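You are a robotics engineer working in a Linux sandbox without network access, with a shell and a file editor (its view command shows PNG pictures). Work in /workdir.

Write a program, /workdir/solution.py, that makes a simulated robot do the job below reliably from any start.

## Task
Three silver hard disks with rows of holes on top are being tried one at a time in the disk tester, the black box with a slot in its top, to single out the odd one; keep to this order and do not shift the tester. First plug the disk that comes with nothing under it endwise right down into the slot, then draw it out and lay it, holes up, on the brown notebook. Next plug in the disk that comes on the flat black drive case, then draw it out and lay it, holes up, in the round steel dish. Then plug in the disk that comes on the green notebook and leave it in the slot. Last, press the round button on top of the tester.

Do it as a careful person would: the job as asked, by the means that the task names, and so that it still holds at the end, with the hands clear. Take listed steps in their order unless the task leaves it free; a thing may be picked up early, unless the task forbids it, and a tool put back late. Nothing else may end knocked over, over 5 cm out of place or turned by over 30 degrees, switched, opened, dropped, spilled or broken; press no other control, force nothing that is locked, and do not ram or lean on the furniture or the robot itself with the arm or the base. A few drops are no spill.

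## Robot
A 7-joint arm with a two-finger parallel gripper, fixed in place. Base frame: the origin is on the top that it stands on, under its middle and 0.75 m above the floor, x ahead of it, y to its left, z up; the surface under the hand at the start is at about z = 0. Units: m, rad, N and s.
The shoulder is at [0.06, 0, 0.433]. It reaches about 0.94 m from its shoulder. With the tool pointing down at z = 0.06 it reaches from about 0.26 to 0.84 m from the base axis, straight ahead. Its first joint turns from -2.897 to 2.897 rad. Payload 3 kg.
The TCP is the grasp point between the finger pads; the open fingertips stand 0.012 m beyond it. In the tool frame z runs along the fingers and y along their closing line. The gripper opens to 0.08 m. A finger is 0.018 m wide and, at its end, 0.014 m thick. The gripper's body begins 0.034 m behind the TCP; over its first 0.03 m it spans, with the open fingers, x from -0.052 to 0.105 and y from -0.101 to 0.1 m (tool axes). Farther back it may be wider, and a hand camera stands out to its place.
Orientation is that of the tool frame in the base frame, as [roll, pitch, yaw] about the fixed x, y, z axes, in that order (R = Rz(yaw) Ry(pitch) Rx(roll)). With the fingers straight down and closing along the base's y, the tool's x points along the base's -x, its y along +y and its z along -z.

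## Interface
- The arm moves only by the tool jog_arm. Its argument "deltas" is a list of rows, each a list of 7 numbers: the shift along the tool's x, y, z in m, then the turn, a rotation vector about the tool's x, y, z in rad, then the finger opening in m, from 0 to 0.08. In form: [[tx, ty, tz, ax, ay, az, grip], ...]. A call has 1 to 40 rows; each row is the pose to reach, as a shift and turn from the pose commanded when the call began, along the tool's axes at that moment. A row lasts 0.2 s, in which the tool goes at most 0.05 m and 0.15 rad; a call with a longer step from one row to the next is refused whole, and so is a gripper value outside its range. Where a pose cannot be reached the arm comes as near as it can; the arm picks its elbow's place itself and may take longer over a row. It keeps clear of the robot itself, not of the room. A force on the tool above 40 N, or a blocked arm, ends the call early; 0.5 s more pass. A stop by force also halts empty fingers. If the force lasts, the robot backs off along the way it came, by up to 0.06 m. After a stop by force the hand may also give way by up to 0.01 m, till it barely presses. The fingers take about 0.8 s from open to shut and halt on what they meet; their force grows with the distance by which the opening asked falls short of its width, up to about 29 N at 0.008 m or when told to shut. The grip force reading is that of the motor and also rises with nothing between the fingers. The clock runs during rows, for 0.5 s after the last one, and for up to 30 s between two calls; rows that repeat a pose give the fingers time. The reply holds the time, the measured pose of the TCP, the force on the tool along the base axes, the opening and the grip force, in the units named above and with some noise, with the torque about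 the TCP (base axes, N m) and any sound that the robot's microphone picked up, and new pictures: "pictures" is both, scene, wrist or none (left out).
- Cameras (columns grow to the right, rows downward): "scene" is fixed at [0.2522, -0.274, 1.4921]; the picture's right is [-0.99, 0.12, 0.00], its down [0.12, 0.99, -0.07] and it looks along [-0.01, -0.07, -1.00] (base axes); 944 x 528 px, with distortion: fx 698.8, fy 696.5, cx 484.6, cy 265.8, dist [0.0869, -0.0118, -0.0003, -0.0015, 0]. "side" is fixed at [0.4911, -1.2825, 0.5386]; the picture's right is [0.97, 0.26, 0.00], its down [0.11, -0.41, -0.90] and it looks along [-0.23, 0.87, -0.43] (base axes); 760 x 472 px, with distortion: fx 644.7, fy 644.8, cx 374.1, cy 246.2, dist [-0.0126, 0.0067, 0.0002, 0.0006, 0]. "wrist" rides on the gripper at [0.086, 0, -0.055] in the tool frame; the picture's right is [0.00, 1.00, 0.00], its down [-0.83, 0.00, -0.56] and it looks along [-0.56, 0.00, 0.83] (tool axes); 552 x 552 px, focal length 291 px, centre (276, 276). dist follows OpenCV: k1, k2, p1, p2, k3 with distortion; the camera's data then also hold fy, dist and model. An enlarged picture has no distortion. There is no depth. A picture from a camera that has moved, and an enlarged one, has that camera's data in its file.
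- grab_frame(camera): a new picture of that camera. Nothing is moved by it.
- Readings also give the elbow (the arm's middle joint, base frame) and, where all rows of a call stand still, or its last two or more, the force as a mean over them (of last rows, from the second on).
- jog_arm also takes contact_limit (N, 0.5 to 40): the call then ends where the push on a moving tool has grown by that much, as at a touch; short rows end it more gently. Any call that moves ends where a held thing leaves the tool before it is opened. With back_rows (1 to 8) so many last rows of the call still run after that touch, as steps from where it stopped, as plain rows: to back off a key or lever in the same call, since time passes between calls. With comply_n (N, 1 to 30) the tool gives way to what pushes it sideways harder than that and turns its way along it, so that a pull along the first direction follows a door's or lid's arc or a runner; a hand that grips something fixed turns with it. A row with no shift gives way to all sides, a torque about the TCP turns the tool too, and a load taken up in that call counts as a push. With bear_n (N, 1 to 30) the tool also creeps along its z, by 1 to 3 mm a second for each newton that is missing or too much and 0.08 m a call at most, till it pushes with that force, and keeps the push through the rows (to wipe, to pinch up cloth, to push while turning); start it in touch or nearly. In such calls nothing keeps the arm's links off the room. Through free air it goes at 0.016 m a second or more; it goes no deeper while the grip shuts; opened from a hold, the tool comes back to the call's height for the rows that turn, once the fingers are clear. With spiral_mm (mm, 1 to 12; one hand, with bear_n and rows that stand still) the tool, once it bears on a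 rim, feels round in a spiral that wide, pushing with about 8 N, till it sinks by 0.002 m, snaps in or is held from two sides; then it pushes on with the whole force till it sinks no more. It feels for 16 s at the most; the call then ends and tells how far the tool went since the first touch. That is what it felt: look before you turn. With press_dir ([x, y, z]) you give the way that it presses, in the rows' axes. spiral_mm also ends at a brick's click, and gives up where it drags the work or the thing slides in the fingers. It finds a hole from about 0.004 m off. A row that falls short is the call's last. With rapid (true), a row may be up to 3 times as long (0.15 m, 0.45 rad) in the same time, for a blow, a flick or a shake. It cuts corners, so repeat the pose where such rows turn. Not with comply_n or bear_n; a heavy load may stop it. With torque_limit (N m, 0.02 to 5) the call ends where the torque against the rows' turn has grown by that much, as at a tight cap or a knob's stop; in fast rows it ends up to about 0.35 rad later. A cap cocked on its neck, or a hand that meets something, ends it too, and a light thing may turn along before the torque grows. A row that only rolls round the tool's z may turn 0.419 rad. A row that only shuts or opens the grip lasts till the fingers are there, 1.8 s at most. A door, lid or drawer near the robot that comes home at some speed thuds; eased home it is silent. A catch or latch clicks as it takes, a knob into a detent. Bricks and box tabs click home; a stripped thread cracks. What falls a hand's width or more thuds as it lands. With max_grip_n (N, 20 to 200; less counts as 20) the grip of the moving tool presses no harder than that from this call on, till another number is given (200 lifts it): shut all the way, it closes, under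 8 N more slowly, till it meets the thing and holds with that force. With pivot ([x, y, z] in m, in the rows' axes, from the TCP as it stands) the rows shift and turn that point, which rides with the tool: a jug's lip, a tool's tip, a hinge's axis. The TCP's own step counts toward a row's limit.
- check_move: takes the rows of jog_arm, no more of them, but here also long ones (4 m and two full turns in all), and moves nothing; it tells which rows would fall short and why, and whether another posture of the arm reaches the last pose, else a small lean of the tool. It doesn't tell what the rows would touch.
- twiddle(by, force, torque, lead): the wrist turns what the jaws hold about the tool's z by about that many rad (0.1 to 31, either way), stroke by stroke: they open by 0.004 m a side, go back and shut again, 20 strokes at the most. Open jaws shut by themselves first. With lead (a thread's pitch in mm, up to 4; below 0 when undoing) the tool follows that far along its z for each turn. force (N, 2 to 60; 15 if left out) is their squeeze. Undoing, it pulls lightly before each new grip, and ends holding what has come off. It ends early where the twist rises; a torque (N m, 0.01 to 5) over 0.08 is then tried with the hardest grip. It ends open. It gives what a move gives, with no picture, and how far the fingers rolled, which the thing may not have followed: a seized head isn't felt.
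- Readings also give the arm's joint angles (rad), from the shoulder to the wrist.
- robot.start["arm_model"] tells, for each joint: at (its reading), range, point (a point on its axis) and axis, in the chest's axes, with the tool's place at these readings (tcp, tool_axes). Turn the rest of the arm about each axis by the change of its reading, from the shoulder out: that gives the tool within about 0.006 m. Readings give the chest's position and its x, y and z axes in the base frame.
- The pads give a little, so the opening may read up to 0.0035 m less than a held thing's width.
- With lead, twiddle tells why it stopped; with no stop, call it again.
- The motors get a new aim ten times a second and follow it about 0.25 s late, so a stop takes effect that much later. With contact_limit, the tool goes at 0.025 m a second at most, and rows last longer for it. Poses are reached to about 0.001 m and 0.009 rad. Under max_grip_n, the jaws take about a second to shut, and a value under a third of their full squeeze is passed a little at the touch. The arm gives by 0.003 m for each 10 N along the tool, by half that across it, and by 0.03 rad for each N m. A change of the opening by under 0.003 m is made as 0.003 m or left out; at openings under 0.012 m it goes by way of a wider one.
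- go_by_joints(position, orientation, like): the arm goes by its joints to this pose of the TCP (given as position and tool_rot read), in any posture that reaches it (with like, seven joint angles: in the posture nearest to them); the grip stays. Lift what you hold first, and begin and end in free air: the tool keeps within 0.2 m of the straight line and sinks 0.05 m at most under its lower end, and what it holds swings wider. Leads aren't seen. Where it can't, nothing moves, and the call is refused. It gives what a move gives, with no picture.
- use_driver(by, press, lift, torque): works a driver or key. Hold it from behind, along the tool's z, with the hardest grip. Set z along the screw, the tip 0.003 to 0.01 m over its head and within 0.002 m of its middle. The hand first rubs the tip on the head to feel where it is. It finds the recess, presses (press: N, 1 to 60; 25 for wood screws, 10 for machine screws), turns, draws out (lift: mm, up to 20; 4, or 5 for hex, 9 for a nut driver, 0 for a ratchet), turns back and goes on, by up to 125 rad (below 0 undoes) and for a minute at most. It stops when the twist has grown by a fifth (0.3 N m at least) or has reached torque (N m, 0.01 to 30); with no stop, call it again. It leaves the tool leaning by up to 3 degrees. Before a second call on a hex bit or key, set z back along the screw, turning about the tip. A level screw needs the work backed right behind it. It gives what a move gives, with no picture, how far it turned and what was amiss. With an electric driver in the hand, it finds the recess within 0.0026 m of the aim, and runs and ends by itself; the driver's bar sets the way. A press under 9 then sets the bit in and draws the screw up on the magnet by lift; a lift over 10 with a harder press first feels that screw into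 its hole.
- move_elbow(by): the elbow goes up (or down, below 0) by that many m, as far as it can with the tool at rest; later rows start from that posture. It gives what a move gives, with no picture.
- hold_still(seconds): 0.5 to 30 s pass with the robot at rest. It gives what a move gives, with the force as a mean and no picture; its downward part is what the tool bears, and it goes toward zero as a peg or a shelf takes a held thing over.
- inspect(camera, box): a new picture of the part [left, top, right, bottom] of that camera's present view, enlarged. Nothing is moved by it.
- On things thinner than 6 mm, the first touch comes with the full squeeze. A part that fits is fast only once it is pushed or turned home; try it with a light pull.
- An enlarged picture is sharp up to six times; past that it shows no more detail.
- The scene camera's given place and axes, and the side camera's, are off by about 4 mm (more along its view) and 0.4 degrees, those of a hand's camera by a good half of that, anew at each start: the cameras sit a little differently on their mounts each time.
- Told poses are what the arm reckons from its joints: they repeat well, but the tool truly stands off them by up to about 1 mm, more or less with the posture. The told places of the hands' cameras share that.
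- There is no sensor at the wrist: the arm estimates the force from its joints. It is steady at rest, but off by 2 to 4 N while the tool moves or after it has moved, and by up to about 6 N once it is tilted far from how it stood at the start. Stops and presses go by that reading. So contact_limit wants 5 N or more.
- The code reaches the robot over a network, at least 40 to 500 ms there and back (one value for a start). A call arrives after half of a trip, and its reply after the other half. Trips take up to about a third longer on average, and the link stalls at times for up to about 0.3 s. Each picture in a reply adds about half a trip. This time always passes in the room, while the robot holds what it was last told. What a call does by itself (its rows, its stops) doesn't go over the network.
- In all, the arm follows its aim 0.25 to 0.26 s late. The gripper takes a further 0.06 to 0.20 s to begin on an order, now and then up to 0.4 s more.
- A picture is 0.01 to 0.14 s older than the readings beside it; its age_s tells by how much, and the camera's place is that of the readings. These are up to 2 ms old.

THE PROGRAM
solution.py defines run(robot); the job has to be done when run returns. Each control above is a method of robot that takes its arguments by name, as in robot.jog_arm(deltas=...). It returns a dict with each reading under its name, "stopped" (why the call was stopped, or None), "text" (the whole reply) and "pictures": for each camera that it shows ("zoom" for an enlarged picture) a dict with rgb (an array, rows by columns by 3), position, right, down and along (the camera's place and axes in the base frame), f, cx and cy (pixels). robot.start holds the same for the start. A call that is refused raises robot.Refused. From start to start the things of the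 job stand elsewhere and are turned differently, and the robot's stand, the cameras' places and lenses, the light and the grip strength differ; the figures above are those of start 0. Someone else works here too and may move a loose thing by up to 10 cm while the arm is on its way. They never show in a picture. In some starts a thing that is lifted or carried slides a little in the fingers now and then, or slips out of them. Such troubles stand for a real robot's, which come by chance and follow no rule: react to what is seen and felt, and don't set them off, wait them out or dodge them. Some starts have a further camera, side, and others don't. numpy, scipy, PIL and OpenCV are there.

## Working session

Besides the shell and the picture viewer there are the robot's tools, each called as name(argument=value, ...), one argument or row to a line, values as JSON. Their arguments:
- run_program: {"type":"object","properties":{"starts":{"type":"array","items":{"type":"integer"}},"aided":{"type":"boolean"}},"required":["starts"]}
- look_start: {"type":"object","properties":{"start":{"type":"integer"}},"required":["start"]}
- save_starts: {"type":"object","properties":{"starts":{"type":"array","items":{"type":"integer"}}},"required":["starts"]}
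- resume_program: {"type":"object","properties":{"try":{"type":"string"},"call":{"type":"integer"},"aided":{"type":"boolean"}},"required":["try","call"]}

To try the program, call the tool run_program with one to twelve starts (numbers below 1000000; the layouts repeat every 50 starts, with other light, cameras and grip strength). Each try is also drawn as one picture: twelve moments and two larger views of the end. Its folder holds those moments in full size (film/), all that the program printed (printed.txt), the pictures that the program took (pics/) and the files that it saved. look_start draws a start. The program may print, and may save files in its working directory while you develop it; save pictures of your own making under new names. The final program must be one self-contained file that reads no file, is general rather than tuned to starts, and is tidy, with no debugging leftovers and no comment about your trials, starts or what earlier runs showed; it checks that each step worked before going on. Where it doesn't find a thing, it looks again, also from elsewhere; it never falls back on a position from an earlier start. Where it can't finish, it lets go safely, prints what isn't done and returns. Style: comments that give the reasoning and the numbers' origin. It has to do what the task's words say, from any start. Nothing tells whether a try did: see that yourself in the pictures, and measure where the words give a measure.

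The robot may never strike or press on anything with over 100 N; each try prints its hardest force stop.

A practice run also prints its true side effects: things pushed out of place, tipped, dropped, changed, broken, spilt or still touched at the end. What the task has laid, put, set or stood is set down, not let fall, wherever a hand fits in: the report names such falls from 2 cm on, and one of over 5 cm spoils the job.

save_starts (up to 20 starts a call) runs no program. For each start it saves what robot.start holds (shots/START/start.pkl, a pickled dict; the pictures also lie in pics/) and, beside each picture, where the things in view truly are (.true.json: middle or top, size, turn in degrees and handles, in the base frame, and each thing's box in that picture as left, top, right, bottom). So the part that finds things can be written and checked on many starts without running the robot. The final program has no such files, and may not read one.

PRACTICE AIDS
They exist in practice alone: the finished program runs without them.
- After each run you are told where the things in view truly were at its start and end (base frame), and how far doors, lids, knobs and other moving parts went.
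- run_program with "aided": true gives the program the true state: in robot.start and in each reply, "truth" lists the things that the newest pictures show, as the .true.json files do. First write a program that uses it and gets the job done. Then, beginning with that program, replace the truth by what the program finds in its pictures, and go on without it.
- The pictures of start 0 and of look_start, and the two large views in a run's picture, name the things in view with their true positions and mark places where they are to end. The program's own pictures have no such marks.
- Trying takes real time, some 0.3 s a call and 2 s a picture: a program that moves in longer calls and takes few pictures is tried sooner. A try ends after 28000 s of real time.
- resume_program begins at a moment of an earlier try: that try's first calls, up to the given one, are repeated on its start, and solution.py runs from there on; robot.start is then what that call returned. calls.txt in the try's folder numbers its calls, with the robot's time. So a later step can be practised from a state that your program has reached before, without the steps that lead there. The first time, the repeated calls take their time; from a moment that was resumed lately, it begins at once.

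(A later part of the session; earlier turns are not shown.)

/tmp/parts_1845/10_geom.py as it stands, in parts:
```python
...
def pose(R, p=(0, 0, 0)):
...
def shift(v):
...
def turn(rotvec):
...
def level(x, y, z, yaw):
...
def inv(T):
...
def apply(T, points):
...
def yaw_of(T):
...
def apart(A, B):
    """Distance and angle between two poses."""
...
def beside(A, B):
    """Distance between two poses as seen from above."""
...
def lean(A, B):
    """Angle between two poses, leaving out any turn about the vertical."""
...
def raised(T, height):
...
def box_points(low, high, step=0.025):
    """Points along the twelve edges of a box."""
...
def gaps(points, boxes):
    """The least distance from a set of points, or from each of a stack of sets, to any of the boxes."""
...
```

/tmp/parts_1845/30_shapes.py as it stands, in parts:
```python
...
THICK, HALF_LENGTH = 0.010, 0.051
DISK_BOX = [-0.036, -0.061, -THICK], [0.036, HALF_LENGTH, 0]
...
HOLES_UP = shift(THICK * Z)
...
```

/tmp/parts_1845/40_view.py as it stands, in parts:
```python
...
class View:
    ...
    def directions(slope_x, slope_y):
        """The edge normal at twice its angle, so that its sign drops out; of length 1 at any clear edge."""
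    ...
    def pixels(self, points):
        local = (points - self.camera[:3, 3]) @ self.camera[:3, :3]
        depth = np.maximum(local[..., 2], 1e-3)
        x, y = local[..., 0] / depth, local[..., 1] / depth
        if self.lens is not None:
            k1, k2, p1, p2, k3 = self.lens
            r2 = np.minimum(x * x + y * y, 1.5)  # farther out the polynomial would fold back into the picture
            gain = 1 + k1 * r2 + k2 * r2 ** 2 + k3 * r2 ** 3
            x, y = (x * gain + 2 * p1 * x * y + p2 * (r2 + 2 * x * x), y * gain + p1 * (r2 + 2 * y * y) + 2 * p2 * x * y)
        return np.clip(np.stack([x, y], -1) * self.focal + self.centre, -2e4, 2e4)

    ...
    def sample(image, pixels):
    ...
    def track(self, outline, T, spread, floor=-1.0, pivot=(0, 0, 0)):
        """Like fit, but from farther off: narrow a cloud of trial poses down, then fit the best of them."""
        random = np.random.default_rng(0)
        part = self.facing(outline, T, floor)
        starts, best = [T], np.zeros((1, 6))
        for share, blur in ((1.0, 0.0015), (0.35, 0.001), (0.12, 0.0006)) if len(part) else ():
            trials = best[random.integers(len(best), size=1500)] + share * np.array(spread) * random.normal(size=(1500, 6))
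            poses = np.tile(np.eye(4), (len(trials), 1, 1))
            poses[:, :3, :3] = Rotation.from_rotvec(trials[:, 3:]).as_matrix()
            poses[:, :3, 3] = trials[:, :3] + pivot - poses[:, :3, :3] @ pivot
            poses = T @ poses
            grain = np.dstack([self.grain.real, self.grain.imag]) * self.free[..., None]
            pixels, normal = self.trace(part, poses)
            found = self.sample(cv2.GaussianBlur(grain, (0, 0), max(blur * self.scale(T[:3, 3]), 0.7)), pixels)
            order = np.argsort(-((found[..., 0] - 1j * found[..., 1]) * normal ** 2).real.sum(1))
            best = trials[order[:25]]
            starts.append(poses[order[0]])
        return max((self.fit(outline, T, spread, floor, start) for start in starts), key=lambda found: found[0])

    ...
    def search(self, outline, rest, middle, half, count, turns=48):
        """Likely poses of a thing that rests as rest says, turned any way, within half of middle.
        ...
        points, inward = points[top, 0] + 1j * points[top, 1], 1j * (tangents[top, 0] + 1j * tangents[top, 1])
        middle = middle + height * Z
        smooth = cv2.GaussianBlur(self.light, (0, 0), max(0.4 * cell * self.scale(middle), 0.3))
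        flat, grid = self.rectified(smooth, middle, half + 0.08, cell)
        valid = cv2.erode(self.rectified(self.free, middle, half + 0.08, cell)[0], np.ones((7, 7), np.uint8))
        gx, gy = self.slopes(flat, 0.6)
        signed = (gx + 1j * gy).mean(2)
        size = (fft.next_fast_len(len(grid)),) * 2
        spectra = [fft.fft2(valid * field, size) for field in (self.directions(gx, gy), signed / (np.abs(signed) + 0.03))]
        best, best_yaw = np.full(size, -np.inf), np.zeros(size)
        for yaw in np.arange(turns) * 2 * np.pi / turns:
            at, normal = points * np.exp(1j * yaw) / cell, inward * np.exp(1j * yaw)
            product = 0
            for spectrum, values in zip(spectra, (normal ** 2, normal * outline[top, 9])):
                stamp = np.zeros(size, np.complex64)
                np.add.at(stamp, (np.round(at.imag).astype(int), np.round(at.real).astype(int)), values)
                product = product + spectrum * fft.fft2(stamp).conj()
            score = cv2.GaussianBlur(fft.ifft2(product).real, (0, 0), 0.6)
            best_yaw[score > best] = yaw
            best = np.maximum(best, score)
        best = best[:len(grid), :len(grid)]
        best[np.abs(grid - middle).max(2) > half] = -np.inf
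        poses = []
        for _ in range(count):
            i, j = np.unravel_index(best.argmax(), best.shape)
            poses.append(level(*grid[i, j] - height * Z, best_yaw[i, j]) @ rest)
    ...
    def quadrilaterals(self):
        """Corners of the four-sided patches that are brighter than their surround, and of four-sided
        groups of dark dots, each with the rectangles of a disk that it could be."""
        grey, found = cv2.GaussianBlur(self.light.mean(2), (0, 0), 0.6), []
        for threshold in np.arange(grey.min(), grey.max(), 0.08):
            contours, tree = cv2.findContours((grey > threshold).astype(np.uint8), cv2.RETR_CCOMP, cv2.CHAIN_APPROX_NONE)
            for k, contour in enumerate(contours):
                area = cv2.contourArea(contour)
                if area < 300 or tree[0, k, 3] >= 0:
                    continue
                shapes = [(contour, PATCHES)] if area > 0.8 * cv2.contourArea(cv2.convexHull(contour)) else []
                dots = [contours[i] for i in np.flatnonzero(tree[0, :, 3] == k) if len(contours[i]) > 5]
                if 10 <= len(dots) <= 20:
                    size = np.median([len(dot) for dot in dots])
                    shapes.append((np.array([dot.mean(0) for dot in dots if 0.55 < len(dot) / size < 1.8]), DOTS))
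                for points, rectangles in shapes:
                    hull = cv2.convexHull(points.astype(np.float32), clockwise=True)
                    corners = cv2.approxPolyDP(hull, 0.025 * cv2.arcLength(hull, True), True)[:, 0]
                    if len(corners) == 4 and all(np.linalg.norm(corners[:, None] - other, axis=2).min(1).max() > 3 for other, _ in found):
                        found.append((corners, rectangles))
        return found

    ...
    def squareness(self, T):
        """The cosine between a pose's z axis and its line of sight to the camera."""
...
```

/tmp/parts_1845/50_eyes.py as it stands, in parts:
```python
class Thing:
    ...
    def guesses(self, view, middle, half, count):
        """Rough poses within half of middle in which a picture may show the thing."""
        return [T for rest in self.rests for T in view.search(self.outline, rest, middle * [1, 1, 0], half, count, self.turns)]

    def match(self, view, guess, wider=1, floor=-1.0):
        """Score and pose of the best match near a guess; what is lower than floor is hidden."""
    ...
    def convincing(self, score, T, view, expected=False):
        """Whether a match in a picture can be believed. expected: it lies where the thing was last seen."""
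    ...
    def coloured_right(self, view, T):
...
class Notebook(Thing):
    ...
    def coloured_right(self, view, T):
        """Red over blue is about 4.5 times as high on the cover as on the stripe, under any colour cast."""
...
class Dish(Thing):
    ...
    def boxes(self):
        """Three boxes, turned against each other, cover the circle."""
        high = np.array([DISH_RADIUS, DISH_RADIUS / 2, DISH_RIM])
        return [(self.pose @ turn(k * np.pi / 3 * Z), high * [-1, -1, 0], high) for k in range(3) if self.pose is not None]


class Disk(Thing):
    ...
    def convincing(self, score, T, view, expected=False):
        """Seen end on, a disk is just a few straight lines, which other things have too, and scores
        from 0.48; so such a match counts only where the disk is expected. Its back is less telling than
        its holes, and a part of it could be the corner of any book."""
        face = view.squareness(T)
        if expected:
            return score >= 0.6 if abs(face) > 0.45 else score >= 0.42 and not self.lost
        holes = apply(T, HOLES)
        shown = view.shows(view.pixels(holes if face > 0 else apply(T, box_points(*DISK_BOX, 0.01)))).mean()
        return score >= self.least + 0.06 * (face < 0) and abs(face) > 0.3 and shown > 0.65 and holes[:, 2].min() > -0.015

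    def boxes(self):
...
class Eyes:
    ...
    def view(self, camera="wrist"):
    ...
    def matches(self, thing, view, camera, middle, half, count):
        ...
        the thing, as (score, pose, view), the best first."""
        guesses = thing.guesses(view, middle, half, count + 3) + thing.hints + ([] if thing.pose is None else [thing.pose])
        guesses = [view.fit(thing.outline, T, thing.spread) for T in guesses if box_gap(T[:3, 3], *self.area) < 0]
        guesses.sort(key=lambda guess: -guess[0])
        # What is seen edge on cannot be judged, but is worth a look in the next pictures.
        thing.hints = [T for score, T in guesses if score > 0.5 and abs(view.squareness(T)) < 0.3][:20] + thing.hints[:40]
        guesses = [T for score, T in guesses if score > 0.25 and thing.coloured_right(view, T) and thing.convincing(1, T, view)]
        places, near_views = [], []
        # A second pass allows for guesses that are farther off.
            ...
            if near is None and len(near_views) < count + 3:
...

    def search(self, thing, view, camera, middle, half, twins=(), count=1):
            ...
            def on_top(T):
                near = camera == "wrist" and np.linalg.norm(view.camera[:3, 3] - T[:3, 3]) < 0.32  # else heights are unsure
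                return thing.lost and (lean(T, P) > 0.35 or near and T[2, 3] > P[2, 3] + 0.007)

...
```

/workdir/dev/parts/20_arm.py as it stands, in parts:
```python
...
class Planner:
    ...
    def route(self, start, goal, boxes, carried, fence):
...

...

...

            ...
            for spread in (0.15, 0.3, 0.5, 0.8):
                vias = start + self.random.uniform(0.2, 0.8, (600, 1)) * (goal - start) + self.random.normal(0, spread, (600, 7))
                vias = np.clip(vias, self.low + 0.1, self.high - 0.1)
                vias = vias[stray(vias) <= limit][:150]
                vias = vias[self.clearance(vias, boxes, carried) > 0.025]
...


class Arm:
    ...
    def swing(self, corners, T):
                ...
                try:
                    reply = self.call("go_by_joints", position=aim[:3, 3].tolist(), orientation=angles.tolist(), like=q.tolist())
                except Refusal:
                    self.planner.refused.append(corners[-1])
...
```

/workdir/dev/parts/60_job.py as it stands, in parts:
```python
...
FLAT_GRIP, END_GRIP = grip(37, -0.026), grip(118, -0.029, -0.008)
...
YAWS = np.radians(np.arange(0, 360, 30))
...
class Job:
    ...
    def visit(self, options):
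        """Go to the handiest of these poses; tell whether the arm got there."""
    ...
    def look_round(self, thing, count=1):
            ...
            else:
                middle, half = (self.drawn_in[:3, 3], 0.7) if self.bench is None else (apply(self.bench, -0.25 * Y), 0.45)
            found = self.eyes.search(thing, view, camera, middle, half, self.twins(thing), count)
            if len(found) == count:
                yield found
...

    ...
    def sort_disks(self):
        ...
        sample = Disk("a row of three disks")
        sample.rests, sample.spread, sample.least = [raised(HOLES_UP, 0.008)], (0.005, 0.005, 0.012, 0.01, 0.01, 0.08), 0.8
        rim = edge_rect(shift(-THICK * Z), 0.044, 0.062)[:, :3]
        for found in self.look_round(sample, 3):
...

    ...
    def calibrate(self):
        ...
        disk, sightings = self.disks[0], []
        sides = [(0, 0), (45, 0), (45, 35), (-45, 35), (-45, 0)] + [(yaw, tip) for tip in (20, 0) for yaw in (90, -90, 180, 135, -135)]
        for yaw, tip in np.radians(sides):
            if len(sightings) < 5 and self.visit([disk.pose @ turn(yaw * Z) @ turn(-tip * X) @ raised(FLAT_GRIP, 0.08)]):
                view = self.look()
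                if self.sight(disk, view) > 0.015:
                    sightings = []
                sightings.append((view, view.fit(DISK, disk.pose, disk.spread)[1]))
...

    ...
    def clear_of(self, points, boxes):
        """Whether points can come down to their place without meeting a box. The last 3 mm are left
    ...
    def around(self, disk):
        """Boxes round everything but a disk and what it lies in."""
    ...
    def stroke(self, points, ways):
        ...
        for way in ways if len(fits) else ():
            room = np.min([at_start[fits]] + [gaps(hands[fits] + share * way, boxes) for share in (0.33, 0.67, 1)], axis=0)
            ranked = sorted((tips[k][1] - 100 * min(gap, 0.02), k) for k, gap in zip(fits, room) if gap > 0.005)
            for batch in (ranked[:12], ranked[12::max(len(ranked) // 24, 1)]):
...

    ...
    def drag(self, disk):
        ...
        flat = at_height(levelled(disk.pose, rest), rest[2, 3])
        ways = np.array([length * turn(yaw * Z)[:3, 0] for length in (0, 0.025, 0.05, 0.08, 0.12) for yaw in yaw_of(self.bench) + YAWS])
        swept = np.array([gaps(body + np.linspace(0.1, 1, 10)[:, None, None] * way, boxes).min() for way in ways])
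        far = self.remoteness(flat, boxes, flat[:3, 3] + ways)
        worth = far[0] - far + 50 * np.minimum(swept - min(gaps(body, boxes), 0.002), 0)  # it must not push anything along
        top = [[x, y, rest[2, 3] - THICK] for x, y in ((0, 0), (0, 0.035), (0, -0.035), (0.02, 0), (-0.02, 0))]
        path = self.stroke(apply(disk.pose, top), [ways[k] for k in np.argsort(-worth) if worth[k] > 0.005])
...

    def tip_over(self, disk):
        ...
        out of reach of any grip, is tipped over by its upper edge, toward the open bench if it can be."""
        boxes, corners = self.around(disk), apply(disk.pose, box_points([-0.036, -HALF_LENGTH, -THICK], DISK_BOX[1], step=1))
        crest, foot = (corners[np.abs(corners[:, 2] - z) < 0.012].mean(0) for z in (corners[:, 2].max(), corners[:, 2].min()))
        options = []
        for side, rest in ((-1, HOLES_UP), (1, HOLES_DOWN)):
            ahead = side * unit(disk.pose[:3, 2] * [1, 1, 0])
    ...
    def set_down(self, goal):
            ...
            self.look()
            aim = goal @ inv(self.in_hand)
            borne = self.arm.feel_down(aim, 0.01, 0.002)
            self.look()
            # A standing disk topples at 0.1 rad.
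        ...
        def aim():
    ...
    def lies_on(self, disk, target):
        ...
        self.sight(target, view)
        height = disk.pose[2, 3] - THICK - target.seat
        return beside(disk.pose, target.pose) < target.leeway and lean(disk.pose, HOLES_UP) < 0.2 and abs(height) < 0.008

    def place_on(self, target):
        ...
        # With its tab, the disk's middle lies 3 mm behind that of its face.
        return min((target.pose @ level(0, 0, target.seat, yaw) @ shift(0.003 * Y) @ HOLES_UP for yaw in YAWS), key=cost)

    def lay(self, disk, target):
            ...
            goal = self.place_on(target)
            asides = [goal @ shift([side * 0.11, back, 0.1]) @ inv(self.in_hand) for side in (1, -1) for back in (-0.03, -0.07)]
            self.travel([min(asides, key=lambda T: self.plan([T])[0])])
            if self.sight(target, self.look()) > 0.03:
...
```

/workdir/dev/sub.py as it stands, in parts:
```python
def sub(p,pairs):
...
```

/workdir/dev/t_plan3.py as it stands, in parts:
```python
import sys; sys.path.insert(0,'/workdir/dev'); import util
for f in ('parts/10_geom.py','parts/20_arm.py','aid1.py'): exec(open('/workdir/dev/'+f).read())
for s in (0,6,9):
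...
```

```bash
cd /workdir/dev; cat > /tmp/e94.py <<'EOF'
from sub import sub
sub('20_arm.py', [
("""                vias = start + self.random.uniform(0.2, 0.8, (600, 1)) * (goal - start) + self.random.normal(0, spread, (600, 7))
                vias = np.clip(vias, self.low + 0.1, self.high - 0.1)
""", """                vias = start + self.random.uniform(0.2, 0.8, (600, 1)) * (goal - start)
                vias = np.clip(vias + self.random.normal(0, spread, vias.shape), self.low + 0.1, self.high - 0.1)
"""),
("""position=aim[:3, 3].tolist(), orientation=angles.tolist(), like=q.tolist())""",
 """position=aim[:3, 3].tolist(), orientation=angles.tolist(),
                                      like=q.tolist())"""),
])
sub('40_view.py', [
("""p2 * (r2 + 2 * x * x), y * gain""", """p2 * (r2 + 2 * x * x),
                    y * gain"""),
("""            trials = best[random.integers(len(best), size=1500)] + share * np.array(spread) * random.normal(size=(1500, 6))
""", """            trials = best[random.integers(len(best), size=1500)]
            trials = trials + share * np.array(spread) * random.normal(size=trials.shape)
"""),
("""        spectra = [fft.fft2(valid * field, size) for field in (self.directions(gx, gy), signed / (np.abs(signed) + 0.03))]
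""", """        fields = self.directions(gx, gy), signed / (np.abs(signed) + 0.03)
        spectra = [fft.fft2(valid * field, size) for field in fields]
"""),
("""            product = 0
""", """            agreement = 0
"""),
("product = product + spectrum", "agreement = agreement + spectrum"),
("fft.ifft2(product)", "fft.ifft2(agreement)"),
("""            contours, tree = cv2.findContours((grey > threshold).astype(np.uint8), cv2.RETR_CCOMP, cv2.CHAIN_APPROX_NONE)
""", """            bright = (grey > threshold).astype(np.uint8)
            contours, tree = cv2.findContours(bright, cv2.RETR_CCOMP, cv2.CHAIN_APPROX_NONE)
"""),
("""                    if len(corners) == 4 and all(np.linalg.norm(corners[:, None] - other, axis=2).min(1).max() > 3 for other, _ in found):
""", """                    offsets = (np.linalg.norm(corners[:, None] - other, axis=2).min(1).max() for other, _ in found)
                    if len(corners) == 4 and all(offset > 3 for offset in offsets):  # else it is known already
"""),
])
sub('50_eyes.py', [
("""        return [T for rest in self.rests for T in view.search(self.outline, rest, middle * [1, 1, 0], half, count, self.turns)]
""", """        return [T for rest in self.rests
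                for T in view.search(self.outline, rest, middle * [1, 1, 0], half, count, self.turns)]
"""),
("""        return [(self.pose @ turn(k * np.pi / 3 * Z), high * [-1, -1, 0], high) for k in range(3) if self.pose is not None]
""", """        turns = () if self.pose is None else np.radians([0, 60, 120])
        return [(self.pose @ turn(yaw * Z), high * [-1, -1, 0], high) for yaw in turns]
"""),
("""        return score >= self.least + 0.06 * (face < 0) and abs(face) > 0.3 and shown > 0.65 and holes[:, 2].min() > -0.015
""", """        above_bench = holes[:, 2].min() > -0.015
        return score >= self.least + 0.06 * (face < 0) and abs(face) > 0.3 and shown > 0.65 and above_bench
"""),
("""        guesses = thing.guesses(view, middle, half, count + 3) + thing.hints + ([] if thing.pose is None else [thing.pose])
""", """        guesses = thing.guesses(view, middle, half, count + 3) + thing.hints
        guesses += [] if thing.pose is None else [thing.pose]
"""),
("""        thing.hints = [T for score, T in guesses if score > 0.5 and abs(view.squareness(T)) < 0.3][:20] + thing.hints[:40]
        guesses = [T for score, T in guesses if score > 0.25 and thing.coloured_right(view, T) and thing.convincing(1, T, view)]
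""", """        edge_on = [T for score, T in guesses if score > 0.5 and abs(view.squareness(T)) < 0.3]
        thing.hints = edge_on[:20] + thing.hints[:40]
        guesses = [T for score, T in guesses
                   if score > 0.25 and thing.coloured_right(view, T) and thing.convincing(1, T, view)]
"""),
("""                near = camera == "wrist" and np.linalg.norm(view.camera[:3, 3] - T[:3, 3]) < 0.32  # else heights are unsure
""", """                near = camera == "wrist" and apart(view.camera, T)[0] < 0.32  # from farther off, heights are unsure
"""),
])
sub('60_job.py', [
("""            else:
                middle, half = (self.drawn_in[:3, 3], 0.7) if self.bench is None else (apply(self.bench, -0.25 * Y), 0.45)
""", """            elif self.bench is not None:
                middle, half = apply(self.bench, -0.25 * Y), 0.45
            else:
                middle, half = self.drawn_in[:3, 3], 0.7
"""),
("""        sample.rests, sample.spread, sample.least = [raised(HOLES_UP, 0.008)], (0.005, 0.005, 0.012, 0.01, 0.01, 0.08), 0.8
""", """        # They come level and holes up, each at its own height.
        sample.rests, sample.spread = [raised(HOLES_UP, 0.008)], (0.005, 0.005, 0.012, 0.01, 0.01, 0.08)
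        sample.least = 0.8
"""),
("""        sides = [(0, 0), (45, 0), (45, 35), (-45, 35), (-45, 0)] + [(yaw, tip) for tip in (20, 0) for yaw in (90, -90, 180, 135, -135)]
        for yaw, tip in np.radians(sides):
            if len(sightings) < 5 and self.visit([disk.pose @ turn(yaw * Z) @ turn(-tip * X) @ raised(FLAT_GRIP, 0.08)]):
""", """        sides = [(0, 0), (45, 0), (45, 35), (-45, 35), (-45, 0)]
        spare_sides = [(yaw, tip) for tip in (20, 0) for yaw in (90, -90, 180, 135, -135)]
        for yaw, tip in np.radians(sides + spare_sides):
            station = disk.pose @ turn(yaw * Z) @ turn(-tip * X) @ raised(FLAT_GRIP, 0.08)
            if len(sightings) < 5 and self.visit([station]):
"""),
("""            room = np.min([at_start[fits]] + [gaps(hands[fits] + share * way, boxes) for share in (0.33, 0.67, 1)], axis=0)
""", """            on_way = [gaps(hands[fits] + share * way, boxes) for share in (0.33, 0.67, 1)]
            room = np.min([at_start[fits], *on_way], axis=0)
"""),
("""        ways = np.array([length * turn(yaw * Z)[:3, 0] for length in (0, 0.025, 0.05, 0.08, 0.12) for yaw in yaw_of(self.bench) + YAWS])
""", """        ways = np.array([length * turn(yaw * Z)[:3, 0]
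                         for length in (0, 0.025, 0.05, 0.08, 0.12) for yaw in yaw_of(self.bench) + YAWS])
"""),
("""        worth = far[0] - far + 50 * np.minimum(swept - min(gaps(body, boxes), 0.002), 0)  # it must not push anything along
""", """        intrusion = np.maximum(min(gaps(body, boxes), 0.002) - swept, 0)  # it must not push anything along
        worth = far[0] - far - 50 * intrusion
"""),
("""        boxes, corners = self.around(disk), apply(disk.pose, box_points([-0.036, -HALF_LENGTH, -THICK], DISK_BOX[1], step=1))
        crest, foot = (corners[np.abs(corners[:, 2] - z) < 0.012].mean(0) for z in (corners[:, 2].max(), corners[:, 2].min()))
        options = []
""", """        corners = apply(disk.pose, box_points([-0.036, -HALF_LENGTH, -THICK], DISK_BOX[1], step=1))
        heights = corners[:, 2]
        crest, foot = (corners[np.abs(heights - z) < 0.012].mean(0) for z in (heights.max(), heights.min()))
        boxes, options = self.around(disk), []
"""),
("""                    aim = goal @ inv(self.in_hand)
                    if aim[2, 2] < -0.3 and self.clear_of(apply(raised(goal, 0.001), box_points(*DISK_BOX, 0.01)), boxes):
""", """                    aim, body = goal @ inv(self.in_hand), apply(raised(goal, 0.001), box_points(*DISK_BOX, 0.01))
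                    if aim[2, 2] < -0.3 and self.clear_of(body, boxes):
"""),
("""        height = disk.pose[2, 3] - THICK - target.seat
        return beside(disk.pose, target.pose) < target.leeway and lean(disk.pose, HOLES_UP) < 0.2 and abs(height) < 0.008
""", """        borne = abs(disk.pose[2, 3] - THICK - target.seat) < 0.008
        return borne and beside(disk.pose, target.pose) < target.leeway and lean(disk.pose, HOLES_UP) < 0.2
"""),
("""        return min((target.pose @ level(0, 0, target.seat, yaw) @ shift(0.003 * Y) @ HOLES_UP for yaw in YAWS), key=cost)
""", """        goals = [target.pose @ level(0, 0, target.seat, yaw) @ shift(0.003 * Y) @ HOLES_UP for yaw in YAWS]
        return min(goals, key=cost)
"""),
("""            asides = [goal @ shift([side * 0.11, back, 0.1]) @ inv(self.in_hand) for side in (1, -1) for back in (-0.03, -0.07)]
""", """            asides = [goal @ shift([x, y, 0.1]) @ inv(self.in_hand) for x in (0.11, -0.11) for y in (-0.03, -0.07)]
"""),
])
EOF
PYTHONPATH=. python3 /tmp/e94.py; cd ..; awk 'length > 120 {print FILENAME": "FNR": "length}' dev/parts/*.py; dev/build.sh dev/hook.py; cp -r dev/parts /tmp/parts_1930
```

```text
1835 solution.py
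```

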